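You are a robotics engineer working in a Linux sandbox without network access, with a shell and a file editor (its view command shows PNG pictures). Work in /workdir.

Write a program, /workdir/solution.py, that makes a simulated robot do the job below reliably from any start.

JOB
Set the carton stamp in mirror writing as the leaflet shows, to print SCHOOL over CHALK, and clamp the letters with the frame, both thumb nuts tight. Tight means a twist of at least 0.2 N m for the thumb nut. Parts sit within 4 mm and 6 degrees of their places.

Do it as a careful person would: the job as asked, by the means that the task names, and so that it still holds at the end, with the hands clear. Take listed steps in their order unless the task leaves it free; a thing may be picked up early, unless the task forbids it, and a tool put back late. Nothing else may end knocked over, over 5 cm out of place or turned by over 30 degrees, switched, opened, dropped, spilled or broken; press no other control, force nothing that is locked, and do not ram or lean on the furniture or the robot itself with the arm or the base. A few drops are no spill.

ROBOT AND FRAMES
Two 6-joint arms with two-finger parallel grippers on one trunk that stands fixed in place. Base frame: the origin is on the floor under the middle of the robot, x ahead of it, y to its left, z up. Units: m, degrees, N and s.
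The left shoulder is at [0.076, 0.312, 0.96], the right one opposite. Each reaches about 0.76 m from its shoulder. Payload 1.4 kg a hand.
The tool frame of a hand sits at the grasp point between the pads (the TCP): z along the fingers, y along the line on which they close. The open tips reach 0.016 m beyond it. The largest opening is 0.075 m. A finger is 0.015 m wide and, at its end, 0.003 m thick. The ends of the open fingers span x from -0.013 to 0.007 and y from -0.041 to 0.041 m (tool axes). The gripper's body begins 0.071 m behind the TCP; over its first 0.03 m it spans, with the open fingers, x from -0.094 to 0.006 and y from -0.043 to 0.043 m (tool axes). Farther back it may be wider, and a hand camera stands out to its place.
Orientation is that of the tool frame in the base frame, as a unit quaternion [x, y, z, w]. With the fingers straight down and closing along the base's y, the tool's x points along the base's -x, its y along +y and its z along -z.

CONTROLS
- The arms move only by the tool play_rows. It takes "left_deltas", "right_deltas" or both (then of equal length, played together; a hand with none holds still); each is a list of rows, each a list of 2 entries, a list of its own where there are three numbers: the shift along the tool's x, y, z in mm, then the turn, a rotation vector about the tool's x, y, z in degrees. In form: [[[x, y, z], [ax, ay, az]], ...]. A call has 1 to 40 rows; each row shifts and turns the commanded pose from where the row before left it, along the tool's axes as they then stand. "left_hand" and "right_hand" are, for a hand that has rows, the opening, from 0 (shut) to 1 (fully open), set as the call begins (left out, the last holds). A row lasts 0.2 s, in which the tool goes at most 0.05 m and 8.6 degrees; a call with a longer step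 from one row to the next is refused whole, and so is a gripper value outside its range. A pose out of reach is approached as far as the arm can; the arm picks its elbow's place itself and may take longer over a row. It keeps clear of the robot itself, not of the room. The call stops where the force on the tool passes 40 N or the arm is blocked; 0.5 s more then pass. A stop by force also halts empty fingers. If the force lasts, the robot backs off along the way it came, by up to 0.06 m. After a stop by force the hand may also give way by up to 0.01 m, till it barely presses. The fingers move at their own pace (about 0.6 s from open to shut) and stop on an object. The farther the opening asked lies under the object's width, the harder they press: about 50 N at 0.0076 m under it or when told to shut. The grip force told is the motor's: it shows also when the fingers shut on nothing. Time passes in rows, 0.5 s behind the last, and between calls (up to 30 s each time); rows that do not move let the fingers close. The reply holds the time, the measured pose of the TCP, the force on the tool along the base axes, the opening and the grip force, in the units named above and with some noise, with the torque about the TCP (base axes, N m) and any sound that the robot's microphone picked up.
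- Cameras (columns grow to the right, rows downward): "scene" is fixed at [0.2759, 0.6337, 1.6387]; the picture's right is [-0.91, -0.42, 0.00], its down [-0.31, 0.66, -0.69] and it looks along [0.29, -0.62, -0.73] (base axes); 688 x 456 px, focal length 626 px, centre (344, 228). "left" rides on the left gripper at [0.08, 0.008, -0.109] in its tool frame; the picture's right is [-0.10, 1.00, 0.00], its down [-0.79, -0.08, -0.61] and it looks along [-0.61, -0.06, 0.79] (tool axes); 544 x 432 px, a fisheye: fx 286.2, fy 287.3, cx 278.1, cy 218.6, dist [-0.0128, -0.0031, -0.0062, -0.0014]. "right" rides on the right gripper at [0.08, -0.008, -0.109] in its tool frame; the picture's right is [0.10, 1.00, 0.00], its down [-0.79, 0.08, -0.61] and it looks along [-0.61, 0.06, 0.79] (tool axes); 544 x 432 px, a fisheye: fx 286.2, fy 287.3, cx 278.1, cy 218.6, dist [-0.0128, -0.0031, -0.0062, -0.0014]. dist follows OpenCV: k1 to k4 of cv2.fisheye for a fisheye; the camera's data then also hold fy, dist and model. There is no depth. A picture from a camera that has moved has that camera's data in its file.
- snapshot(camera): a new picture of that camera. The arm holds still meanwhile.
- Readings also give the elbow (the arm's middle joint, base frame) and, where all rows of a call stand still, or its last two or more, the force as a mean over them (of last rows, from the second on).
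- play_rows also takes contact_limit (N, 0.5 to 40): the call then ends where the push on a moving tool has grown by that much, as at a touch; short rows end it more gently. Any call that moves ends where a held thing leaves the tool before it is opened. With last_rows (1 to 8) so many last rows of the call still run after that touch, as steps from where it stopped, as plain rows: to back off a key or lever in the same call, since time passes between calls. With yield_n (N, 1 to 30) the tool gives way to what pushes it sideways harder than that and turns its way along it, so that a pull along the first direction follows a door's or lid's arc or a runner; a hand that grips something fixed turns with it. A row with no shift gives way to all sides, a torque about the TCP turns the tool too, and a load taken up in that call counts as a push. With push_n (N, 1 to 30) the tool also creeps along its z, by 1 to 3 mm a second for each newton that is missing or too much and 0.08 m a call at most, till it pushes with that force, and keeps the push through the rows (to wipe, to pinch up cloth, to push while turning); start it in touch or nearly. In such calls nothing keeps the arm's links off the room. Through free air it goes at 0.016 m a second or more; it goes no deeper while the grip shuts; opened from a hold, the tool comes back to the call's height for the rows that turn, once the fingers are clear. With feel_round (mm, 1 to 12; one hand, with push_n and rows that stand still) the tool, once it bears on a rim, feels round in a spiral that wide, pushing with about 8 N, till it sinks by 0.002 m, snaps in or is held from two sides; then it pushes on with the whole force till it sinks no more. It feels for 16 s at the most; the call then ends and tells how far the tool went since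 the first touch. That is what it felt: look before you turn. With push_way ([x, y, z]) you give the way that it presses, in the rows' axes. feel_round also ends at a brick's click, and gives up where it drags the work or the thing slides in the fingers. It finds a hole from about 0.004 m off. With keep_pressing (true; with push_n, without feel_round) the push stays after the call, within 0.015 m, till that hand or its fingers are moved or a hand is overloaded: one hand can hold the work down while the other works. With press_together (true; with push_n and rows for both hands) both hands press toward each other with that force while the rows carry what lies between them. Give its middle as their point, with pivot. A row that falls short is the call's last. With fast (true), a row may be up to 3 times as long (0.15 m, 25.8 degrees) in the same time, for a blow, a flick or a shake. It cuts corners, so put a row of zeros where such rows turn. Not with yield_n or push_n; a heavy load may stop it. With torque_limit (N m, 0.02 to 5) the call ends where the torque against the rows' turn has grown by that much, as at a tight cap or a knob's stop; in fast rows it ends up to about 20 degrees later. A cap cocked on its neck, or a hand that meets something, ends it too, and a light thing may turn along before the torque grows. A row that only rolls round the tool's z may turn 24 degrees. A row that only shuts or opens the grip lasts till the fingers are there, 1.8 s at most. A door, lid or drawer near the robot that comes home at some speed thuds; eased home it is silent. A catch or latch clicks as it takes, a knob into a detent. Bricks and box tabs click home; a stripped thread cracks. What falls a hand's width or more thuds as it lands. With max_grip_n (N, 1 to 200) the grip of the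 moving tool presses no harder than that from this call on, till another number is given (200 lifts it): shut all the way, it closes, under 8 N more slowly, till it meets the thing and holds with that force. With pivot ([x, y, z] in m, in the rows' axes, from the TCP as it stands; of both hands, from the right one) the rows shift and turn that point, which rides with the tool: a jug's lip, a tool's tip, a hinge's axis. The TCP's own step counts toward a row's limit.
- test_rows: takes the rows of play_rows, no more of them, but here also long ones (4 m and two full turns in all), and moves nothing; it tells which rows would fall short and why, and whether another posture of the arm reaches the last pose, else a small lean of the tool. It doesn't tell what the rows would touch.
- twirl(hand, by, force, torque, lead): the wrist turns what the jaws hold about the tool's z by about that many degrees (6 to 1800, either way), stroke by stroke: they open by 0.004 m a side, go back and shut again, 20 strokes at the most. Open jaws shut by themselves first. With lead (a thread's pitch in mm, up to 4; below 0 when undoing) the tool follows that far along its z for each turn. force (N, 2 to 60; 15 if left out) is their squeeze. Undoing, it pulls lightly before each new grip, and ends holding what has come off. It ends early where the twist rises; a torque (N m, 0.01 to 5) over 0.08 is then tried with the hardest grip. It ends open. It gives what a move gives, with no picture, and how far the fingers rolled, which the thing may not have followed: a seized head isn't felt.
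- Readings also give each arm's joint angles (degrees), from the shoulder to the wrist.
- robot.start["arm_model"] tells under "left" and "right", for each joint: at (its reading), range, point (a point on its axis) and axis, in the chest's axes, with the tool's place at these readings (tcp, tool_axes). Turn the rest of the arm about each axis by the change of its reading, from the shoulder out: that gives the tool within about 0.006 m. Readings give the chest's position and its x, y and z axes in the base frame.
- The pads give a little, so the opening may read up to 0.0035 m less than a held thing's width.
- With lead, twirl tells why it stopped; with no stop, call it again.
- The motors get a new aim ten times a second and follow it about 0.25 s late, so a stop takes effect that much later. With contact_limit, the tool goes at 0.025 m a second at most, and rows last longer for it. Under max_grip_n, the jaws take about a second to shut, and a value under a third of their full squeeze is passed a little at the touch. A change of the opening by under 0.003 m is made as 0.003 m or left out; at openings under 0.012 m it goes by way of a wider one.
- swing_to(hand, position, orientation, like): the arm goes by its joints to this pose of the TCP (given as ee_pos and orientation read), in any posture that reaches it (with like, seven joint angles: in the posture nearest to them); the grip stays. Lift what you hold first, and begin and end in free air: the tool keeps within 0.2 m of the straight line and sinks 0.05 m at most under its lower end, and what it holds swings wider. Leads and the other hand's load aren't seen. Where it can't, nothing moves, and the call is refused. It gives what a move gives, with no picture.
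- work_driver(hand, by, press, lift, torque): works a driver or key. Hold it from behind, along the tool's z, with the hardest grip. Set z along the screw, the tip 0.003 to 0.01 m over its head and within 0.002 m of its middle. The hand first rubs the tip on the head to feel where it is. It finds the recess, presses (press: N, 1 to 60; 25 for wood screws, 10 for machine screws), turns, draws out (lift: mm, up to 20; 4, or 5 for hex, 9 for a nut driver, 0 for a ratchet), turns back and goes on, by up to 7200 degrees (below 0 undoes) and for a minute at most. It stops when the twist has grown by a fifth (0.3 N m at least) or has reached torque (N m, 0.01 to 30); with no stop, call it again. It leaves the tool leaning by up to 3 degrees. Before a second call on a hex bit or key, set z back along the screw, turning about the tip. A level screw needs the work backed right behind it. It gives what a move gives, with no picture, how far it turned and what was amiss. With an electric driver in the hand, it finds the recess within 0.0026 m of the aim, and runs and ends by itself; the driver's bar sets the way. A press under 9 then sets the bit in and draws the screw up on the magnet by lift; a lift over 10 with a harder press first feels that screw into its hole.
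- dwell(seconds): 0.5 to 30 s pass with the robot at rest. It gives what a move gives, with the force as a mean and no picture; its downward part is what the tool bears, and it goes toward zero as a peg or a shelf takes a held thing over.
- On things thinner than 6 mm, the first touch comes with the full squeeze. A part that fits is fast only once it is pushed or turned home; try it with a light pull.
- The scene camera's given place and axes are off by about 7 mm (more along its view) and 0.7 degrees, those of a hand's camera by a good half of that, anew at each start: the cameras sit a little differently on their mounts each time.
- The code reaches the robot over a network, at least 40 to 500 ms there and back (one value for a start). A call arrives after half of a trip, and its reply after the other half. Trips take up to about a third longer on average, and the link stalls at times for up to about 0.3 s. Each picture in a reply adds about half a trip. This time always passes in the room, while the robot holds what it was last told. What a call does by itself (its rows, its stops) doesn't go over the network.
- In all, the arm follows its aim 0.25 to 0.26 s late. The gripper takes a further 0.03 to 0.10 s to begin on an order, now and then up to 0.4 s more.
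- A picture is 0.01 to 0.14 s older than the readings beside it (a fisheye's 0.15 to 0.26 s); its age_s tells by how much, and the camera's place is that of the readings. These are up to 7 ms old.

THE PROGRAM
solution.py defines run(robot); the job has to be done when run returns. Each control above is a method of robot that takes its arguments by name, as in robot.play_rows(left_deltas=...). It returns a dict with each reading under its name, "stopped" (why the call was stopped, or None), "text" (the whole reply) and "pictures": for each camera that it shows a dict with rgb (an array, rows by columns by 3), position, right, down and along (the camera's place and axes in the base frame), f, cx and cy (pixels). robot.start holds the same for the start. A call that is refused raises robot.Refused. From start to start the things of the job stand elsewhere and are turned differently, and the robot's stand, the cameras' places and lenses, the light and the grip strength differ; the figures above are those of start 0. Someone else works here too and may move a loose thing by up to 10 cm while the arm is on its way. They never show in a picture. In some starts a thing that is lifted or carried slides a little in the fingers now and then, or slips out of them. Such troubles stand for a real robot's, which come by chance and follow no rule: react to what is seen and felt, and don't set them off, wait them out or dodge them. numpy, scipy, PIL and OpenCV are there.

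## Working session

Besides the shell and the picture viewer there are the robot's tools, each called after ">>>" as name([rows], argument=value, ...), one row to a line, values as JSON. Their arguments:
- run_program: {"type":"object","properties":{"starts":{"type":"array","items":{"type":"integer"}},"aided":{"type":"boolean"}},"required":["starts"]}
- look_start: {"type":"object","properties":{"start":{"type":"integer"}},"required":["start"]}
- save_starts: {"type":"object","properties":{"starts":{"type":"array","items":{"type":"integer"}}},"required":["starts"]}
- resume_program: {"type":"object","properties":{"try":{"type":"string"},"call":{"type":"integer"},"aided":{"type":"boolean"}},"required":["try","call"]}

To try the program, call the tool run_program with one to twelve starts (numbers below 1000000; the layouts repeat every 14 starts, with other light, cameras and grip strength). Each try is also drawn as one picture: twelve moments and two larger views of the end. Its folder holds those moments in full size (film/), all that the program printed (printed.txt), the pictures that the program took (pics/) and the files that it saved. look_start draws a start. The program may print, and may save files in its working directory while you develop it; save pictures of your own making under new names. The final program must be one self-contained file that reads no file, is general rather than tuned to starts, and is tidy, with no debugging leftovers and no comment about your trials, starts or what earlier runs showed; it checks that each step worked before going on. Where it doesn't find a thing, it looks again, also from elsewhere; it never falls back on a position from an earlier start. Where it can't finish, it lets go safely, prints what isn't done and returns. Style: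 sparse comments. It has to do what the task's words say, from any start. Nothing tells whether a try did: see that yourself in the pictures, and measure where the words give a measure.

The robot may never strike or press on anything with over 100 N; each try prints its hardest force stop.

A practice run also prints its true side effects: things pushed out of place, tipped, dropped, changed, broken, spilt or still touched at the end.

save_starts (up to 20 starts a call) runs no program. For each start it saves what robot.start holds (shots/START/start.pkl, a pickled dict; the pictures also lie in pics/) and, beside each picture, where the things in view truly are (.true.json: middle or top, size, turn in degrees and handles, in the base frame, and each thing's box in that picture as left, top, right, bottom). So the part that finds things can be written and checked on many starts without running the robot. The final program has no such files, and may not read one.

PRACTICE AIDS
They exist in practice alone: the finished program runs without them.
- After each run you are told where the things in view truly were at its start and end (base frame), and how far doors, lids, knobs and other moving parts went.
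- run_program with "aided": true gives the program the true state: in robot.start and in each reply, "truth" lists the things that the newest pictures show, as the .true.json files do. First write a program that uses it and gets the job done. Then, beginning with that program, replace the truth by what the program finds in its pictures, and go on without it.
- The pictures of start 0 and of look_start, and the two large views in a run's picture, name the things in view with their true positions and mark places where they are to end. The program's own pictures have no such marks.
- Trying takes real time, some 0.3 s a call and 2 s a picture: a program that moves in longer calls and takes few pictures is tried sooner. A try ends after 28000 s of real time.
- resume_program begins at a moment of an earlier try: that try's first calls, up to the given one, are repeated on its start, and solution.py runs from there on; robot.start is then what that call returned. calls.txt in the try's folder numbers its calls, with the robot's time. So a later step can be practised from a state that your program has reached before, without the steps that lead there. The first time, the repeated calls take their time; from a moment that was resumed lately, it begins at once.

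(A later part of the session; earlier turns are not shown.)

View /workdir/tmp/a.png

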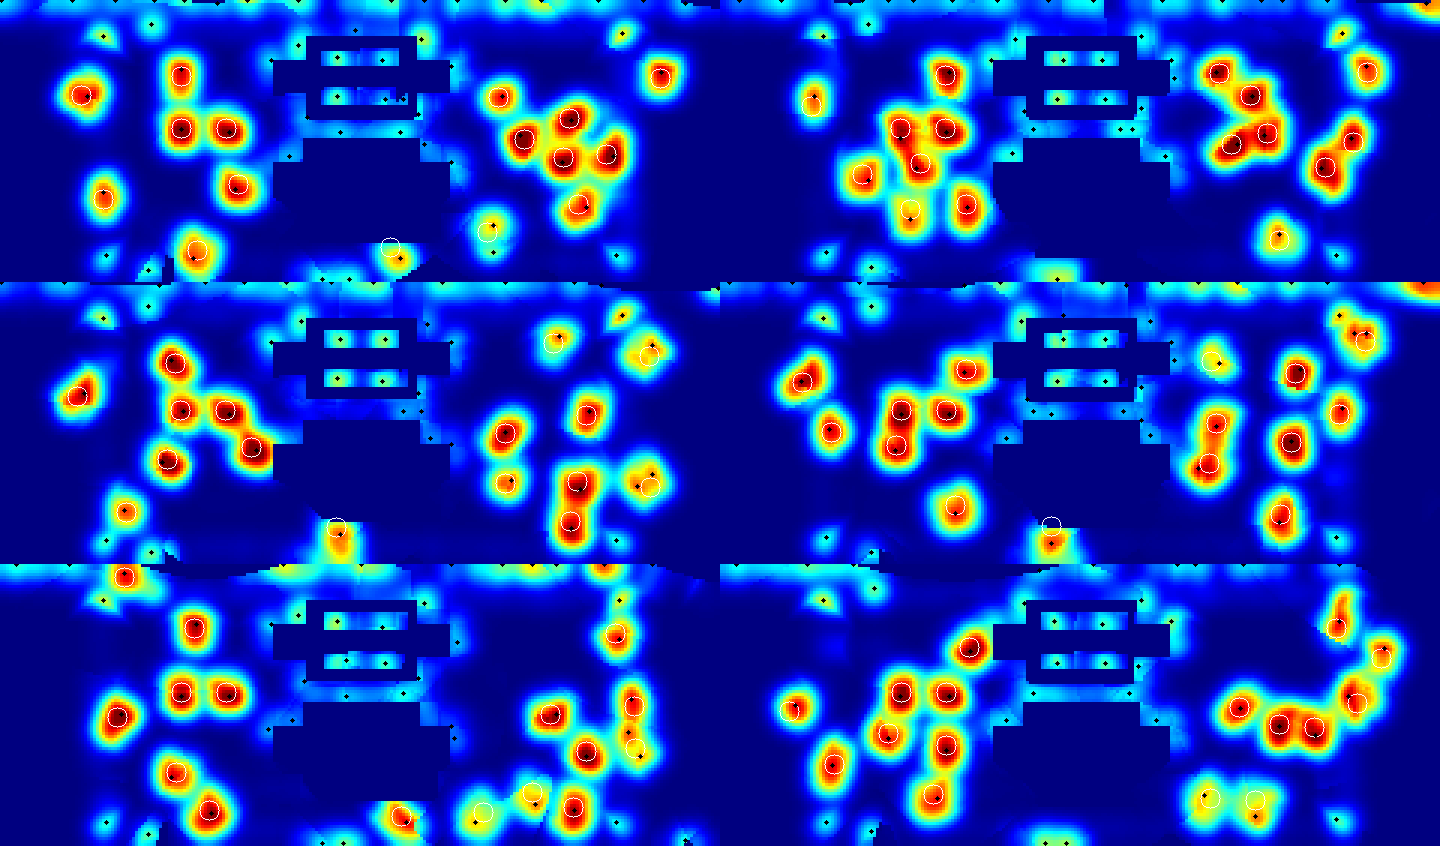

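```bash
cd /workdir && ls -la . src dev data && cat build.sh && cat src/a_geo.py src/b_shape.py
```

```text
.:
total 104
drwxr-xr-x 11 agent agent  4096 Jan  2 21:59 .
drwxr-xr-x 22 root  root   4096 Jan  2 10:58 ..
drwxr-xr-x  2 agent agent  4096 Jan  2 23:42 __pycache__
-rwxr-xr-x  1 agent agent   105 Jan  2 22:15 build.sh
drwxr-xr-x  2 agent agent  4096 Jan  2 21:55 data
drwxr-xr-x  2 agent agent  4096 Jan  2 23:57 dev
drwxr-xr-x  2 agent agent  4096 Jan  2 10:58 pics
drwxr-xr-x 32 agent agent  4096 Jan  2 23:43 runs
drwxr-xr-x 16 agent agent  4096 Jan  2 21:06 shots
-rw-r--r--  1 agent agent 54323 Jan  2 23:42 solution.py
drwxr-xr-x  2 agent agent  4096 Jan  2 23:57 src
drwxr-xr-x  3 agent agent  4096 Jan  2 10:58 start0
drwxr-xr-x  2 agent agent  4096 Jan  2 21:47 tmp

data:
total 188380
drwxr-xr-x  2 agent agent     4096 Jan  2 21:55 .
drwxr-xr-x 11 agent agent     4096 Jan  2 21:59 ..
-rw-r--r--  1 agent agent  3777755 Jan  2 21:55 glyph.pkl
-rw-r--r--  1 agent agent  8523544 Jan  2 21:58 s0.pkl
-rw-r--r--  1 agent agent 12786433 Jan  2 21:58 s1.pkl
-rw-r--r--  1 agent agent  8523382 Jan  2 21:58 s10.pkl
-rw-r--r--  1 agent agent  8523376 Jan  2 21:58 s11.pkl
-rw-r--r--  1 agent agent 12786411 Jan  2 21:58 s12.pkl
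-rw-r--r--  1 agent agent 12786346 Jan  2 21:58 s13.pkl
-rw-r--r--  1 agent agent 14969757 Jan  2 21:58 s14.pkl
-rw-r--r--  1 agent agent 27086187 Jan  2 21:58 s15.pkl
-rw-r--r--  1 agent agent 10654844 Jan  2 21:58 s2.pkl
-rw-r--r--  1 agent agent  8523389 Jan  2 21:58 s3.pkl
-rw-r--r--  1 agent agent 10654813 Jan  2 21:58 s4.pkl
-rw-r--r--  1 agent agent 12786276 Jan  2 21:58 s5.pkl
-rw-r--r--  1 agent agent  8523409 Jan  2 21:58 s6.pkl
-rw-r--r--  1 agent agent 10654813 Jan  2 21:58 s7.pkl
-rw-r--r--  1 agent agent 12786413 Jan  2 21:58 s8.pkl
-rw-r--r--  1 agent agent  8523329 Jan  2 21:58 s9.pkl

dev:
total 168
drwxr-xr-x  2 agent agent 4096 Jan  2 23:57 .
drwxr-xr-x 11 agent agent 4096 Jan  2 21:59 ..
-rw-r--r--  1 agent agent 1233 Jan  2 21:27 an3.py
-rw-r--r--  1 agent agent 4902 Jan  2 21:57 ba.py
-rw-r--r--  1 agent agent 3046 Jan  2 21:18 ba0.py
-rw-r--r--  1 agent agent 1977 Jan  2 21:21 ba1.py
-rw-r--r--  1 agent agent 1467 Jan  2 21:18 cam.py
-rw-r--r--  1 agent agent  308 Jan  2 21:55 conv.py
-rw-r--r--  1 agent agent 1416 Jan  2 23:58 d1.py
-rw-r--r--  1 agent agent 1099 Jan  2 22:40 e10.py
-rw-r--r--  1 agent agent 3010 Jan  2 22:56 e11.py
-rw-r--r--  1 agent agent 2019 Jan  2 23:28 e12.py
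-rw-r--r--  1 agent agent  983 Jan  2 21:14 e2.py
-rw-r--r--  1 agent agent  885 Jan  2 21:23 e3.py
-rw-r--r--  1 agent agent 1448 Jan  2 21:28 e4.py
-rw-r--r--  1 agent agent 1202 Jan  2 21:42 e5.py
-rw-r--r--  1 agent agent 1411 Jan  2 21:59 e6.py
-rw-r--r--  1 agent agent 1595 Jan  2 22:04 e7.py
-rw-r--r--  1 agent agent  230 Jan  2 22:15 e8.py
-rw-r--r--  1 agent agent  893 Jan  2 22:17 e9.py
-rw-r--r--  1 agent agent 4094 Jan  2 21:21 edge.py
-rw-r--r--  1 agent agent 1644 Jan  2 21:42 exp2.py
-rw-r--r--  1 agent agent 1396 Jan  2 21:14 exp_common.py
-rw-r--r--  1 agent agent 2688 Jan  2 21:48 fing.py
-rw-r--r--  1 agent agent 1401 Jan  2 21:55 gl.py
-rw-r--r--  1 agent agent 1352 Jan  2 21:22 kc.py
-rw-r--r--  1 agent agent 2471 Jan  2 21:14 kin.py
-rw-r--r--  1 agent agent 1342 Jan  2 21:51 lib.py
-rw-r--r--  1 agent agent 1461 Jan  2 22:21 p1.py
-rw-r--r--  1 agent agent 1223 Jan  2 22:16 p2.py
-rw-r--r--  1 agent agent 1028 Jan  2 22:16 p3.py
-rw-r--r--  1 agent agent  633 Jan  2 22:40 p4.py
-rw-r--r--  1 agent agent 1028 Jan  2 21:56 rect.py
-rw-r--r--  1 agent agent  453 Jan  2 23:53 show.py
-rw-r--r--  1 agent agent  382 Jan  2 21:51 t1.py
-rw-r--r--  1 agent agent 2125 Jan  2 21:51 t2.py
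-rw-r--r--  1 agent agent 1170 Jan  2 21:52 t3.py
-rw-r--r--  1 agent agent  965 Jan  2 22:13 top.py
-rw-r--r--  1 agent agent  396 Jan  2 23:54 v1.py
-rw-r--r--  1 agent agent 3780 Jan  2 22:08 x.py
-rw-r--r--  1 agent agent 3564 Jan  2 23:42 y.py

src:
total 80
drwxr-xr-x  2 agent agent  4096 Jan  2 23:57 .
drwxr-xr-x 11 agent agent  4096 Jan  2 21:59 ..
-rw-r--r--  1 agent agent  4547 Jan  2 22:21 a_geo.py
-rw-r--r--  1 agent agent 10537 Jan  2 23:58 b_shape.py
-rw-r--r--  1 agent agent 10454 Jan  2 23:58 c_view.py
-rw-r--r--  1 agent agent  3219 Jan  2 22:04 d_loc.py
-rw-r--r--  1 agent agent  4120 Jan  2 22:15 e_arm.py
-rw-r--r--  1 agent agent  9146 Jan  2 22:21 f_plan.py
-rw-r--r--  1 agent agent  7994 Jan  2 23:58 g_find.py
-rw-r--r--  1 agent agent  6785 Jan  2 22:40 h_job.py
#!/bin/bash
cd /workdir; cat src/*.py dev/y.py dev/$1.py > solution.py; python -m py_compile solution.py
"""Sets the carton stamp (SCHOOL over CHALK, mirrored), lays the frame on and tightens both thumb nuts.

Every hand-camera picture is matched against edge models of the kit. That gives the true pose of the hand,
which the soft arms do not report, and the poses of the loose parts. Metres and radians, unless a name says otherwise.
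"""
import collections
import itertools

import cv2
import numpy as np
from scipy.spatial import ConvexHull
from scipy.spatial.transform import Rotation

MM = 1e-3
DEG = np.pi / 180
UP = np.array([0.0, 0.0, 1.0])
RNG = np.random.default_rng(0)


# ---------------------------------------------------------------- poses

def turn(axis, angle):
    c, s, T = np.cos(angle), np.sin(angle), np.eye(4)
    i, j = (axis + 1) % 3, (axis + 2) % 3
    T[i, i], T[i, j], T[j, i], T[j, j] = c, -s, s, c
    return T


def shift(x=0.0, y=0.0, z=0.0):
    T = np.eye(4)
    T[:3, 3] = x, y, z
    return T


def rigid(R, p):
    T = shift(*p)
    T[:3, :3] = R
    return T


def inverse(T):
    return rigid(T[:3, :3].T, -T[:3, :3].T @ T[:3, 3])


def apply(T, points):
    return np.asarray(points) @ T[:3, :3].T + T[:3, 3]


def motion(twist, pivot):
    R = Rotation.from_rotvec(twist[3:]).as_matrix()
    return rigid(R, pivot - R @ pivot + twist[:3])


def nudged(T, twist):
    return motion(np.asarray(twist, float), T[:3, 3]) @ T


def twist_between(A, B):
    return np.r_[B[:3, 3] - A[:3, 3], Rotation.from_matrix(B[:3, :3] @ A[:3, :3].T).as_rotvec()]


def length(v):
    return np.linalg.norm(v, axis=-1)


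def unit(v):
    return v / (length(v)[..., None] + 1e-12)


def yaw_of(T):
    return np.arctan2(T[1, 0], T[0, 0])


def tilt_of(T):
    return np.arccos(np.clip(T[2, 2], -1, 1))


DOWN = turn(1, np.pi)


def hand_pose(point, heading, pitch=0.0):
    """Fingers down at the point, leaning by pitch toward the heading; the camera trails behind."""
    return shift(*point) @ turn(2, heading) @ turn(1, -pitch) @ DOWN


# ---------------------------------------------------------------- arm kinematics

SIDES = {'left': 1.0, 'right': -1.0}
UPPER_ARM, FOREARM, FOREARM_KINK = 0.264, np.hypot(0.245, 0.06), np.arctan2(0.06, 0.245)
SHOULDER, WRIST, HAND, CRANK = 0.02, 0.074, 0.1663, 0.044
JOINT_LOW = np.array([-148, -88, 14, -88, 2, -118]) * DEG
JOINT_HIGH = np.array([148, 118, 175, 88, 178, 118]) * DEG


def arm_base(side):
    return np.array([0.06, 0.3 * SIDES[side], 0.96])


def chain(side, q):
    """Frames of the six joints, then of the tool."""
    links = (shift(*arm_base(side)) @ turn(2, q[0]), shift(SHOULDER) @ turn(1, q[1]),
             shift(z=UPPER_ARM) @ turn(1, q[2] - np.pi / 2), shift(0.245, 0, 0.06) @ turn(1, q[3] - np.pi / 2),
             shift(z=-WRIST) @ turn(0, np.pi / 2 - q[4]), turn(2, -q[5]), shift(-CRANK, 0, -HAND) @ DOWN)
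    return list(itertools.accumulate(links, np.matmul))


def jacobian(side, q):
    frames = chain(side, q)
    axes = np.array([F[:3, k] * s for F, k, s in zip(frames, (2, 1, 1, 1, 0, 2), (1, 1, 1, 1, -1, -1))])
    arms = frames[-1][:3, 3] - np.array([F[:3, 3] for F in frames[:6]])
    return np.vstack([np.cross(axes, arms).T, axes.T])


def solve_arm(side, T):
    """Joint angles for one or many tool poses, and the reach that is left."""
    x, y, z = T[..., :3, 0], T[..., :3, 1], T[..., :3, 2]
    w = T[..., :3, 3] - HAND * z - CRANK * x - arm_base(side)
    azimuth = np.arctan2(w[..., 1], w[..., 0])
    c, s = np.cos(azimuth), np.sin(azimuth)
    pitch = np.arctan2(-(c * z[..., 0] + s * z[..., 1]), -z[..., 2])
    lean = np.arcsin(np.clip(c * z[..., 1] - s * z[..., 0], -1, 1))
    roll = np.arctan2(s * x[..., 0] - c * x[..., 1], c * y[..., 1] - s * y[..., 0])
    out = np.hypot(w[..., 0], w[..., 1]) - SHOULDER + WRIST * np.sin(pitch)
    rise = w[..., 2] + WRIST * np.cos(pitch)
    span = np.hypot(out, rise)
    bend = np.arccos(np.clip((span ** 2 - UPPER_ARM ** 2 - FOREARM ** 2) / (2 * UPPER_ARM * FOREARM), -1, 1))
    shoulder = np.arctan2(out, rise) - np.arctan2(FOREARM * np.sin(bend), UPPER_ARM + FOREARM * np.cos(bend))
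    elbow = bend + FOREARM_KINK
    q = np.stack([azimuth, shoulder, elbow, pitch - shoulder - elbow + np.pi, np.pi / 2 - lean, -roll], -1)
    return q, UPPER_ARM + FOREARM - span


def reachable(side, T, spare=15 * MM, slack=4 * DEG):
    q, left = solve_arm(side, T)
    return (left > spare) & (q > JOINT_LOW + slack).all(-1) & (q < JOINT_HIGH - slack).all(-1)


def read_pose(reply, side):
    return rigid(Rotation.from_quat(reply[side + '_orientation']).as_matrix(), reply[side + '_ee_pos'])


# ---------------------------------------------------------------- shapes (drawn in mm)

# Colour contrast expected from outside to inside across an edge; PLAIN takes any.
PLAIN, PLATE, DARK, STEEL, BOARD, LIT = range(6)
CONTRAST = unit(np.array([[0, 0, 0], [-0.6, 0, 1], [-1, -1, 0], [-0.3, 0, 1], [1, 0, -1], [1, 1, 1]], float))

TABLE_Z, BOARD_Z, FLOOR_Z, RIM_Z, STUD_Z = 0.740, 0.751, 0.797, 0.8025, 0.8216
BOARD_X, BOARD_Y, STUD_Y, ROW_X = (-0.195, 0.125), 0.35, 0.1011, 0.0261


def box(x0, x1, y0, y1):
    return [(x0, y0), (x1, y0), (x1, y1), (x0, y1)]


def circle(radius, count, x=0.0, y=0.0):
    angles = np.arange(count) * 2 * np.pi / count
    return np.c_[x + radius * np.cos(angles), y + radius * np.sin(angles)]


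def edges(outline, low, high, paint, step, parts='top bottom upright', crease=None, trim=0.0, along_y=False):
    """Samples on the edges of an extruded outline: point, normals of both faces, paint as outline and as crease."""
    outline = np.array(outline, float)
    ways = np.roll(outline, -1, 0) - outline
    normals = unit(np.c_[ways[:, 1], -ways[:, 0], np.zeros(len(ways))])
    rows = []
    for k, (corner, way, normal) in enumerate(zip(outline, ways, normals)):
        count = max(1, round((length(way) - 2 * trim) / step))
        for run in trim + (np.arange(count) + 0.5) / count * (length(way) - 2 * trim):
            point = corner + unit(way) * run
            for name, level, cap in (('top', high, UP), ('bottom', low, -UP)):
                if name in parts:
                    rows.append([*point, level, *cap, *normal, paint, -1 if crease is None else crease, 0])
        if 'upright' in parts:
            count, hollow = max(1, round((high - low) / step)), np.cross(normals[k - 1], normal)[2] < 0
            for level in low + (np.arange(count) + 0.5) / count * (high - low):
                rows.append([*corner, level, *normals[k - 1], *normal, paint,
                             PLAIN if crease is not None and len(outline) < 12 else -1, hollow])
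    rows = np.array(rows)
    if along_y:
        rows[:, :9] = (rows[:, :9].reshape(-1, 3) @ turn(0, np.pi / 2)[:3, :3].T).reshape(-1, 9)
    rows[:, :3] *= MM
    return rows


def solid(outline, low, high):
    return np.array([(x, y, z) for x, y in outline for z in (low, high)]) * MM


class Shape:
    """Edge samples for matching, and convex solids for occlusion and clearance."""

    def __init__(self, edge_sets, solids):
        self.edges, self.solids = np.vstack(edge_sets), solids
        self.corners = np.vstack(solids)
        faces = [np.unique(ConvexHull(s).equations.round(7), axis=0) for s in solids]
        most = max(map(len, faces))
        self.faces = np.array([f[np.arange(most) % len(f)] for f in faces])
        self.centre = (self.corners.min(0) + self.corners.max(0)) / 2
        self.radius = length(self.corners - self.centre).max()

    def distance(self, points):
        return (points @ self.faces[..., :3].reshape(-1, 3).T + self.faces[..., 3].ravel()).reshape(
            *points.shape[:-1], *self.faces.shape[:2]).max(-1).min(-1)

    def hides(self, eye, points, inset):
        normals = self.faces[..., :3]
        outside = normals @ eye + self.faces[..., 3] + inset
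        rate = np.einsum('sfk,nk->nsf', normals, points - eye) + 1e-12
        crossing = -outside / rate
        enter = np.where(rate < 0, crossing, 0).max(-1)
        leave = np.where(rate > 0, crossing, 1).min(-1)
        return (enter < np.minimum(leave, 1)).any(-1)


# Glyph outlines as printed, letter's right along x and its top along y; holes run clockwise.
GLYPHS = {
    'A': [[(-7.6, -10), (-4.1, -10), (-2.7, -5), (2.5, -5), (3.9, -10), (7.6, -10), (1.9, 10), (-2, 10)], [(-1.7, -1.7), (0, 4.7), (1.6, -1.7)]],
    'C': [[(-0.5, 10.2), (-4.3, 8.8), (-6.8, 5.3), (-7.6, 0), (-6.6, -5.4), (-4, -8.8), (0, -10.2), (4.7, -8.9), (7.4, -4.6), (4.4, -3.3),
           (2.6, -5.9), (0, -6.5), (-2.6, -5), (-3.8, 0), (-2.7, 5), (0, 6.6), (2.6, 6), (4.3, 3.7), (7.3, 4.8), (4.4, 9.1)]],
    'E': [[(-7.5, -10), (7.5, -10), (7.5, -6.7), (-3.5, -6.7), (-3.5, -1.8), (6.3, -1.8), (6.3, 1.6), (-3.5, 1.6), (-3.5, 6.6), (7.1, 6.6),
           (7.1, 10), (-7.5, 10)]],
    'H': [[(-7.6, -10), (-3.8, -10), (-3.8, -1.7), (3.7, -1.7), (3.7, -10), (7.6, -10), (7.6, 10), (3.7, 10), (3.7, 2), (-3.8, 2), (-3.8, 10),
           (-7.6, 10)]],
    'K': [[(-7.6, -10), (-3.9, -10), (-3.9, -3.6), (-2, -1.6), (3.4, -10), (7.6, -10), (0.6, 1.3), (7, 10), (2.9, 10), (-3.9, 1.6), (-3.9, 10),
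           (-7.6, 10)]],
    'L': [[(-7.8, -10.1), (7.8, -10.1), (7.8, -6.7), (-3.1, -6.7), (-3.1, 10), (-7.8, 10)]],
    'O': [circle(1, 14) * (7.8, 10.3), circle(1, 10)[::-1] * (4.3, 6.8)],
    'R': [[(-7.5, -10), (-3.9, -10), (-3.9, -2.4), (-0.3, -2.4), (3.5, -10), (7.5, -10), (3.5, -1.8), (6.2, 1), (6.8, 4.5), (5.4, 8.2), (1.5, 10),
           (-7.5, 10)], [(-3.8, 1), (-3.8, 6.7), (1.8, 6.6), (3.2, 4), (1.6, 1)]],
    'S': [[(0, 10.1), (-4.6, 8.9), (-6.8, 4.8), (-5.4, 0.7), (-2, -1.1), (2.8, -2.7), (3.7, -4.8), (2, -6.7), (-2, -6.5), (-3.9, -4.1),
           (-7.5, -4.8), (-5.2, -8.9), (0, -10.3), (5.2, -9), (7.6, -4.6), (5.9, -0.2), (2, 1.6), (-2.2, 3.1), (-3, 5.2), (-1.2, 6.8), (2, 6.5),
           (3.5, 4.6), (7, 5.1), (4.7, 9)]]}
BLANK, NUT, FRAME = 'blank', 'nut', 'frame'


def block_shape(glyph=None):
    """Origin under the foot; the letter's top points along x."""
    profile = [(-15.9, 0), (15.9, 0), (15.9, 5.7), (12.9, 5.7), (12.9, 25.5), (-12.9, 25.5), (-12.9, 5.7), (-15.9, 5.7)]
    parts = [edges(profile, -9.8, 9.8, PLAIN, 4, crease=PLAIN, along_y=True)]
    solids = [solid(box(-15.9, 15.9, -9.8, 9.8), 0, 5.7), solid(box(-12.9, 12.9, -9.8, 9.8), 5.7, 25.5)]
    if glyph is not None:
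        parts.append(edges(box(-12.3, 12.3, -9.4, 9.4), 25.5, 29.1, PLATE, 3, 'top', crease=LIT))
        parts += [edges([(y, x) for x, y in outline][::-1], 29.1, 30.8, DARK, 2.5, 'top bottom') for outline in glyph]
        solids.append(solid(box(-12.3, 12.3, -9.4, 9.4), 25.5, 29.1))
    return Shape(parts, solids)


def nut_shape():
    """Origin under the collar."""
    return Shape([edges(circle(12.7, 24), 4.5, 15, PLAIN, 3.5, crease=PLAIN), edges(circle(8.6, 16), 0, 4.5, PLAIN, 3, 'bottom upright', crease=PLAIN),
                  edges(circle(3.1, 10)[::-1], 0, 15, LIT, 3, 'top bottom', crease=LIT)],
                 [solid(circle(12.8, 12), 4.5, 15), solid(circle(8.6, 8), 0, 4.5)])


def frame_shape():
    half = [(-52, -72), (-20, -72), (-20, -118), (20, -118), (20, -72), (52, -72)]
    parts = [edges(half + [(-x, -y) for x, y in half], 0, 7.7, DARK, 6, 'top bottom', trim=8)]
    for s in (-1, 1):
        parts.append(edges(box(*sorted((s * 12, s * 40.1)), -61.8, 61.8)[::-1], 0, 7.7, DARK, 6, 'top bottom', trim=3))
        parts.append(edges(circle(4, 10, y=s * STUD_Y / MM)[::-1], 0, 7.7, PLAIN, 3, 'top', crease=PLAIN))
    bars = [(-52, -40.1, -72, 72), (40.1, 52, -72, 72), (-12, 12, -72, 72), (-52, 52, -72, -61.8), (-52, 52, 61.8, 72),
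            (-20, 20, -118, -72), (-20, 20, 72, 118)]
    return Shape(parts, [solid(box(*bar), 0, 7.7) for bar in bars])


def station_shape():
    """The holder on its board; the origin lies on the floor under the holder's middle."""
    board, floor, rim = box(-195, 125, -350, 350), FLOOR_Z / MM, RIM_Z / MM
    parts = [edges(box(-51.6, 51.6, -69.8, 69.8), floor, rim, STEEL, 7, 'top', crease=STEEL, trim=2),
             edges(board, 740, 751, BOARD, 12, 'top', crease=LIT, trim=4)]
    solids = [solid(board, 740, 751), solid(box(-52, 52, -76, 76), 751, floor), solid(box(-20, 20, -118, 118), 751, floor),
              solid(box(-8.8, 8.8, -69.8, 69.8), floor, rim)]
    for s in (-1, 1):
        plate, stud = box(-13.6, 13.6, *sorted((s * 88.5, s * 113.7))), circle(3, 12, y=s * STUD_Y / MM)
        parts += [edges(box(*sorted((s * 8.8, s * 43.4)), -61.5, 61.5)[::-1], floor, rim, STEEL, 6, 'top', crease=STEEL, trim=2),
                  edges(plate, floor, 802.2, STEEL, 5, 'top', crease=STEEL, trim=2), edges(stud, 804, STUD_Z / MM, PLAIN, 3, 'top upright')]
        solids += [solid(stud, 802, STUD_Z / MM), solid(plate, floor, 802.2), solid(box(*sorted((s * 43.4, s * 51.6)), -69.8, 69.8), floor, rim),
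                   solid(box(-51.6, 51.6, *sorted((s * 61.5, s * 69.8))), floor, rim)]
    return Shape(parts, solids)


# A finger's sections from its tip up: tool z, how far it reaches along -x, its thickness.
FINGER = np.array([(16, -9, 2.2), (2, -16, 3.4), (-14, -37, 6.2), (-32, -60, 13.5), (-58, -90, 24)])
FINGER_BACK = 7
CAMERA = np.array([0.08, 0, -0.11])
# Stretches of a finger's silhouette as its camera sees it (y counts from the pad), with their numbers of samples.
FINGER_OUTLINE = [((7, 19.5, -47.1), (7, 7.4, -17.6), 12), ((7, 5.4, -10.1), (7, 2.3, 7.4), 10), ((4.5, 1.9, 14.9), (4.5, 0.9, 14.9), 5),
                  ((-1.5, 0.6, 16.2), (-7.5, 0.6, 15.4), 5), ((-16.5, 0, 1.9), (-36.5, 2.1, -14.1), 8)]


def hand_shape(opening, hiding=True):
    """The solids only serve to hide things, and are a little oversize."""
    rows, solids = [], [solid(box(-95, 12, -68, 68), -150, -61)]
    for s, (a, b, count) in itertools.product((-1, 1), FINGER_OUTLINE):
        a, b = (np.array([x, s * (opening / MM / 2 + y), z]) * MM for x, y, z in (a, b))
        for point in a + np.outer((np.arange(count) + 0.5) / count, b - a):
            out = s * unit(np.cross(b - a, CAMERA - point))
            toward = s * np.cross(out, unit(b - a))
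            rows.append([*point, *unit(out + toward), *unit(out - toward), DARK, -1, 0])
    for s, (a, b) in itertools.product((-1, 1), ((0, 2), (2, 4))):
        solids.append(np.array([(x, s * (opening / MM / 2 + y), z) for z, front, thick in FINGER[a:b + 1]
                                for x in (front - 1, FINGER_BACK + 1.5) for y in (0, thick + 1.5)]) * MM)
    return Shape([np.array(rows)], solids if hiding else solids[:1])


class Thing:
    def __init__(self, kind, pose, shape=None):
        self.kind, self.pose, self.shape = kind, pose, shape or SHAPES[kind]

    @property
    def centre(self):
        return apply(self.pose, self.shape.centre)

    @property
    def lowest(self):
        return apply(self.pose, self.shape.corners)[:, 2].min()

    def distance(self, points):
        return self.shape.distance(apply(inverse(self.pose), points))


SHAPES = {BLANK: block_shape(), NUT: nut_shape(), FRAME: frame_shape(), 'station': station_shape(), 'letter': block_shape([]),
          **{letter: block_shape(glyph) for letter, glyph in GLYPHS.items()}}
```

```bash
cd /workdir && cat src/c_view.py src/d_loc.py src/e_arm.py
```

```text
# ---------------------------------------------------------------- pictures

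class View:
    BINS = 8

    def __init__(self, picture):
        self.rgb = picture['rgb']
        self.focal = np.array([picture['f'], picture.get('fy', picture['f'])])
        self.middle = np.array([picture['cx'], picture['cy']])
        self.fisheye = list(picture['dist']) if picture.get('model') == 'fisheye' else None
        u, _, v = np.linalg.svd(np.array([picture['right'], picture['down'], picture['along']]).T)
        self.pose = rigid(u @ v, picture['position'])
        self.smooth = cv2.GaussianBlur(self.rgb.astype(np.float32), (0, 0), 0.6)
        self.hand = None
        self._gaps = None

    def bend(self, angle):
        return 1 + sum(k * angle ** (2 * n + 2) for n, k in enumerate(self.fisheye))

    def project(self, points):
        P = (points - self.pose[:3, 3]) @ self.pose[:3, :3]
        if self.fisheye is None:
            return P[..., :2] / P[..., 2:] * self.focal + self.middle
        radius = np.hypot(P[..., 0], P[..., 1]) + 1e-12
        angle = np.minimum(np.arctan2(radius, P[..., 2]), 1.4)
        return P[..., :2] * (angle * self.bend(angle) / radius)[..., None] * self.focal + self.middle

    def rays(self, pixels):
        m = (np.asarray(pixels, float) - self.middle) / self.focal
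        angle = radius = length(m) + 1e-12
        for _ in range(5):
            angle = radius / self.bend(angle) if self.fisheye else np.arctan(radius)
        return np.concatenate([m * (np.sin(angle) / radius)[..., None], np.cos(angle)[..., None]], -1) @ self.pose[:3, :3].T

    def inside(self, pixels, margin=4):
        size = np.array(self.rgb.shape[1::-1])
        within = ((pixels > margin) & (pixels < size - 1 - margin)).all(-1)
        return within & (length(pixels - self.middle) < 290 - margin) if self.fisheye else within

    def sample(self, pixels):
        flat = pixels.reshape(-1, pixels.shape[-2], 2).astype(np.float32)
        return cv2.remap(self.smooth, flat, None, cv2.INTER_CUBIC, borderMode=cv2.BORDER_REPLICATE).reshape(*pixels.shape[:-1], 3)

    def visible(self, points, things, inset=0.5 * MM):
        eye = self.pose[:3, 3]
        seen = self.inside(self.project(points))
        for thing in [*things, self.hand] if self.hand else things:
            way, centre = points - eye, thing.centre - eye
            along = np.clip(way @ centre / (way * way).sum(-1), 0, 1)
            near = seen & (length(way * along[:, None] - centre) < thing.shape.radius - inset)
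            if near.any():
                back = inverse(thing.pose)
                seen[near] = ~thing.shape.hides(apply(back, eye), apply(back, points[near]), inset)
        return seen

    @property
    def gaps(self):
        """For each edge direction, the distance in pixels to the nearest such edge."""
        if self._gaps is None:
            light = cv2.GaussianBlur(np.log(self.smooth + 25), (0, 0), 0.6) * 400
            gx, gy = cv2.Sobel(light, cv2.CV_32F, 1, 0), cv2.Sobel(light, cv2.CV_32F, 0, 1)
            best = np.argmax(gx * gx + gy * gy, -1)[..., None]
            gx, gy = np.take_along_axis(gx, best, -1)[..., 0], np.take_along_axis(gy, best, -1)[..., 0]
            self.ridges = cv2.Canny(gx.astype(np.int16), gy.astype(np.int16), 70, 140, L2gradient=True) > 0
            self.steepness = np.hypot(gx, gy)
            self.ways = np.arctan2(gy, gx) / np.pi * self.BINS
            off = [abs((self.ways - k + self.BINS / 2) % self.BINS - self.BINS / 2) for k in range(self.BINS)]
            self._gaps = np.array([cv2.distanceTransform(np.uint8(~self.ridges | (o > 1)), cv2.DIST_L2, 3) for o in off], np.float16)
        return self._gaps

    def gap_at(self, pixels, normals):
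        bins = np.rint(np.arctan2(normals[..., 1], normals[..., 0]) / np.pi * self.BINS).astype(int) % self.BINS
        u, v = np.moveaxis(np.rint(pixels).astype(int), -1, 0)
        return self.gaps[bins, v.clip(0, self.rgb.shape[0] - 1), u.clip(0, self.rgb.shape[1] - 1)].astype(np.float32)


class Sight:
    """The edges of some things that a view should show."""

    def __init__(self, view, things, others=()):
        self.view = view
        rows = [thing.shape.edges for thing in things]
        self.owner = np.repeat(np.arange(len(rows)), [len(r) for r in rows])
        points = np.vstack([apply(thing.pose, r[:, :3]) for thing, r in zip(things, rows)])
        first, second = (np.vstack([r[:, k:k + 3] @ thing.pose[:3, :3].T for thing, r in zip(things, rows)]) for k in (3, 6))
        paint, crease, hollow = np.vstack(rows)[:, 9:].T.astype(int)
        toward = unit(view.pose[:3, 3] - points)
        a, b = (first * toward).sum(-1), (second * toward).sum(-1)
        outline, fold = (a * b < 0) & (hollow == 0), (np.minimum(a, b) > 0) & (crease >= 0)
        keep = outline | fold
        keep[keep] = view.visible(points[keep], [*things, *others])
        tangents = unit(np.cross(first, second))
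        outward = np.where(outline[:, None], first + second, np.cross(tangents, first))
        across = unit(np.cross(tangents, toward))
        across *= np.sign((across * outward).sum(-1))[:, None]
        self.index = np.flatnonzero(keep)
        self.points, self.tangents, self.across = points[keep], tangents[keep], across[keep]
        self.paint, self.owner = np.where(outline, paint, crease)[keep], self.owner[keep]

    def layout(self, D):
        """Pixels and outward picture normals, with the things moved by D."""
        points = apply(D, self.points)
        pixels, ahead, beside = self.view.project(np.stack([points, points + self.tangents @ D[:3, :3].T * 1e-4,
                                                            points + self.across @ D[:3, :3].T * 1e-4]))
        normals = unit(ahead - pixels)[:, ::-1] * (1, -1)
        return pixels, normals * np.sign(((beside - pixels) * normals).sum(-1))[:, None]

    def rates(self, D, pivot, spread):
        points = apply(D, self.points)
        steps = spread[:3].T[:, None] + np.cross(spread[3:].T[:, None], points - pivot)
        return np.moveaxis(self.view.project(points + steps * 1e-3) - self.view.project(points), 0, -1) * 1e3

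    def measure(self, pixels, normals, reach):
        """Offset of the picture's edge along each normal; nan where there is none."""
        steps = np.arange(-reach - 1, reach + 1.01, 0.5)
        line = pixels[:, None] + normals[:, None] * steps[:, None]
        sideways = (normals[:, ::-1] * (1, -1))[:, None]
        colours = self.view.sample(np.stack([line - sideways, line, line + sideways])).mean(0)
        change = colours[:, :-2] - colours[:, 2:]
        strength = np.where((self.paint == PLAIN)[:, None], length(change) * 0.8, np.einsum('nsk,nk->ns', change, CONTRAST[self.paint]))
        a, b, c = strength[:, :-2], strength[:, 1:-1], strength[:, 2:]
        peaks = np.where((b >= a) & (b >= c) & (b > 2.5 + 0.02 * colours[:, 2:-2].mean(-1)), np.sqrt(abs(b)), 0)
        k = np.argmax(peaks * np.exp(-(steps[2:-2] / reach) ** 2), 1)
        a, b, c, found = (v[np.arange(len(k)), k] for v in (a, b, c, peaks))
        return np.where((found > 0) & self.view.inside(pixels), steps[k + 2] + 0.25 * (a - c) / np.minimum(a - 2 * b + c, -1e-6), np.nan)


def coarse_fit(sights, pivot, spread, count):
    """Random search on edge distances, in units of the spread."""
    parts = []
    for sight in sights:
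        thin = slice(None, None, 1 + len(sight.points) // 250)
        pixels, normals = sight.layout(np.eye(4))
        parts.append((sight.view, pixels[thin], normals[thin], sight.rates(np.eye(4), pivot, spread)[thin]))
    across = np.vstack([np.einsum('nd,ndk->nk', normals, rates) for _, _, normals, rates in parts])
    power, axes = np.linalg.eigh(across.T @ across / len(across))
    best = np.zeros((1, spread.shape[1]))
    for stride, blur, number in ((1e3, 4, count), (5, 3, count // 3), (2.5, 2, count // 3), (1.2, 1.3, count // 3)):
        steps = np.minimum(1.1 if stride > 9 else 0.5, stride / 2 / np.sqrt(abs(power) + 1e-9))
        tries = np.vstack([best, best[RNG.integers(len(best), size=number)] + RNG.normal(size=(number, len(steps))) * steps @ axes.T])
        score = sum((1 / (1 + (view.gap_at(pixels + (tries @ rates.reshape(-1, len(steps)).T).reshape(len(tries), -1, 2), normals) / blur) ** 2)).sum(1)
                    for view, pixels, normals, rates in parts) / len(across) - 0.002 * (tries ** 2).sum(1)
        best = tries[np.argsort(-score)[:15]]
    return best[0]


class Fit:
    """Moves the sighted things, within a Gaussian spread of twists about the pivot, till their edges match."""

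    def __init__(self, sights, pivot, spread, search=0, reaches=(4, 3, 2, 1.5)):
        sights = [s for s in sights if len(s.points) > 3]
        size = spread.shape[1]
        u = coarse_fit(sights, pivot, spread, search) if search and sights else np.zeros(size)
        information, self.offsets = np.eye(size), np.zeros(0)
        for reach in reaches if sights else ():
            D = motion(spread @ u, pivot)
            offsets, rates = [], []
            for sight in sights:
                pixels, normals = sight.layout(D)
                offsets.append(sight.measure(pixels, normals, reach))
                rates.append(np.einsum('nd,ndk->nk', normals, sight.rates(D, pivot + spread[:3] @ u, spread)))
            offsets, rates = np.concatenate(offsets), np.vstack(rates)
            found, step = np.isfinite(offsets), np.zeros(size)
            for scale in np.linspace(reach * 0.6, reach * 0.3, 4):
                weights = 2 / (1 + ((offsets[found] - rates[found] @ step) / scale) ** 2) ** 2
                weighted = rates[found].T * weights
                information = weighted @ rates[found] + np.eye(size)
                step = np.linalg.solve(information, weighted @ offsets[found] - u)
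            u = u + step
            self.offsets = offsets - rates @ step
        self.motion = motion(spread @ u, pivot)
        self.surprise = length(u)
        self.covariance = spread @ np.linalg.inv(information) @ spread.T
        self.hits = np.exp(-(np.nan_to_num(self.offsets, nan=9) / 0.9) ** 2)
        self.match = self.hits.sum() / (len(self.hits) + 5)


def spread_of(*sizes, frame=np.eye(4)):
    """Standard deviations along and about the frame's axes, in mm and degrees."""
    sizes = np.array(sizes, float) * np.repeat([MM, DEG], 3)
    return (np.kron(np.eye(2), frame[:3, :3]) * sizes)[:, sizes > 0]


# ---------------------------------------------------------------- where the hands truly are

def find_mount(pictures, tool, opening):
    """The camera's pose in the tool frame, from the fingers' silhouette."""
    view = View(dict(pictures[0], rgb=np.max([p['rgb'] for p in pictures], 0)))
    view.pose = inverse(tool) @ view.pose
    fingers = Thing('hand', np.eye(4), hand_shape(opening, hiding=False))
    fit = Fit([Sight(view, [fingers])], view.pose[:3, 3], spread_of(4, 4, 4, 0.3, 0.3, 0.3), search=3000)
    return inverse(fit.motion) @ view.pose, fit.match


class ArmError:
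    """Gaussian process for the twist from the read pose of a tool to its true pose."""
    FIXED = np.array([1.0, 1.2, 1.2, 1.8, 1.8, 1.8]) * DEG
    SMOOTH = np.array([0.15, 0.5, 0.5, 0.6, 0.6, 0.4]) * DEG
    PLAY = np.array([0.13, 0.06, 0.06, 0.12, 0.12, 0.12]) * DEG
    SCALE, STAND, FLOOR = 1.0, np.diag([6, 6, 2, 0, 0, 0]) * MM, np.diag([0.4 * MM] * 3 + [0.1 * DEG] * 3)

    def __init__(self, side):
        self.side, self.seen, self.solved = side, [], None

    def kernel(self, qa, Ja, qb, Jb):
        near = np.exp(-0.5 * (length(qa[:, None] - qb) / self.SCALE) ** 2)[..., None]
        K = np.einsum('aik,abk,bjk->aibj', Ja, self.FIXED ** 2 + near * self.SMOOTH ** 2, Jb, optimize=True)
        return (K + self.STAND[:, None] ** 2).reshape(6 * len(qa), -1)

    def play(self, J):
        return J * self.PLAY ** 2 @ J.T + self.FLOOR ** 2

    def learn(self, read, true, covariance):
        q = solve_arm(self.side, read)[0]
        J = jacobian(self.side, q)
        self.seen = self.seen[-79:] + [(q, J, twist_between(read, true), covariance + self.play(J))]
        q, J, twists, noise = map(np.array, zip(*self.seen))
        K = self.kernel(q, J, q, J)
        for k, block in enumerate(noise):
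            K[6 * k:6 * k + 6, 6 * k:6 * k + 6] += block
        self.solved = q, J, np.linalg.inv(K), twists.ravel()

    def predict(self, read):
        q = solve_arm(self.side, read)[0]
        J = jacobian(self.side, q)
        mean, covariance = np.zeros(6), self.kernel(q[None], J[None], q[None], J[None]) + self.play(J)
        if self.solved:
            qs, Js, weights, twists = self.solved
            cross = self.kernel(q[None], J[None], qs, Js)
            mean, covariance = cross @ weights @ twists, covariance - cross @ weights @ cross.T
        return mean, covariance


def find_hand(view, mount, guess, covariance, landmarks, others, opening):
    """The true tool pose for a picture; leaves the view posed accordingly."""
    view.hand, best = Thing('hand', guess, hand_shape(opening)), None
    for widen, search in ((1, 1500), (1, 6000), (2.5, 9000)):
        tool, spread = guess, np.linalg.cholesky(covariance) * widen
        for step in range(2):
            view.pose, view.hand.pose = tool @ mount, tool
            fit = Fit([Sight(view, landmarks, others)], tool[:3, 3], spread, *((0, (2, 1.5)) if step else (search,)))
            tool = inverse(fit.motion) @ tool
        if best is None or fit.match > best[1].match + 0.02:
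            best = tool, fit
        if best[1].match > 0.62:
            break
    view.pose, view.hand.pose = best[0] @ mount, best[0]
    return best


# ---------------------------------------------------------------- moving an arm

OPEN = 0.075
DITHER = np.array([1.1, -1.8, 1.8, -1.3, 1.3, 1.3]) * DEG


def row_between(A, B):
    D = inverse(A) @ B
    return [(D[:3, 3] / MM).tolist(), Rotation.from_matrix(D[:3, :3]).as_rotvec(degrees=True).tolist()]


def line(A, B, step=0.045, angle=8 * DEG):
    twist = twist_between(A, B)
    count = max(1, int(np.ceil(max(length(twist[:3]) / step, length(twist[3:]) / angle))))
    return [nudged(A, twist * (k + 1) / count) for k in range(count)]


def joint_line(side, A, B):
    a, b = solve_arm(side, A)[0], solve_arm(side, B)[0]
    count = int(max(abs(b - a).max() / (8 * DEG), length((B - A)[:3, 3]) / 0.045)) + 1
    return [chain(side, a + (b - a) * k / count)[-1] for k in range(1, count)] + [B]


class Arm:
    """Takes true tool poses and plays the commands that should lead to them."""

    def __init__(self, robot, side):
        self.robot, self.side, self.error = robot, side, ArmError(side)
        self.reply = robot.start
        self.command = self.home = self.read
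        self.mount = inverse(self.read) @ View(robot.start['pictures'][side]).pose
        self.fix = self.read, np.zeros(6)
        self.held = self.grip = None

    @property
    def read(self):
        return read_pose(self.reply, self.side)

    @property
    def opening(self):
        return self.reply[self.side + '_grip_width']

    def offset(self, read):
        """The model's twist from read to true, plus what the last picture showed beyond it if that was near."""
        near = np.exp(-(length(twist_between(read, self.fix[0]) * [1, 1, 1, 0.2, 0.2, 0.2]) / 0.08) ** 2)
        return self.error.predict(read)[0] + self.fix[1] * near * 0.7

    @property
    def pose(self):
        return nudged(self.read, self.offset(self.read))

    def command_for(self, pose):
        return nudged(pose, -self.offset(nudged(pose, -self.offset(pose))))

    def saw(self, pose, covariance):
        self.error.learn(self.read, pose, covariance)
        self.fix = self.read, twist_between(self.read, pose) - self.error.predict(self.read)[0]

    def dither(self, command, size=1.0, count=6):
        """A fading shake that lets the sticking joints settle on the command."""
        q = solve_arm(self.side, command)[0]
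        back = inverse(chain(self.side, q)[-1]) @ command
        return [chain(self.side, q + DITHER * size * (1 - k / count) * (-1) ** k)[-1] @ back for k in range(count)] + [command]

    def play(self, commands, opening=None, **options):
        """Returns why the arm stopped early, or None."""
        steps = [self.command]
        for command in commands:
            steps += line(steps[-1], command, 0.049, 8.5 * DEG)
        if opening is not None:
            options[self.side + '_hand'] = float(np.clip(opening / OPEN, 0, 1))
        for k in range(0, len(steps) - 1, 40):
            part = steps[k:k + 41]
            self.reply = self.robot.play_rows(**{self.side + '_deltas': [row_between(*pair) for pair in zip(part, part[1:])]}, **options)
            self.command = self.read if self.reply['stopped'] else part[-1]
            if self.reply['stopped']:
                return self.reply['stopped']
        return None

    def move(self, poses, shake=1.0, rest=1, **options):
        commands = [self.command_for(pose) for pose in poses]
        return self.play(commands + (self.dither(commands[-1], shake) if shake else []) + commands[-1:] * rest, **options)

    def settle(self, goal, tolerance=1.5 * MM, tries=3):
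        """Goes to a goal in free air, taking out what the command is off by."""
        for _ in range(tries):
            stopped = self.move(line(self.pose, goal, 0.02))
            if stopped:
                return stopped
            miss = twist_between(self.command, self.read)
            self.command = nudged(self.command, miss * (0.6 if length(miss[:3]) < 4 * MM else 0.9))
            if length(miss[:3]) < tolerance:
                break
        return None

    def picture(self):
        return self.robot.snapshot(camera=self.side)['pictures'][self.side]
```

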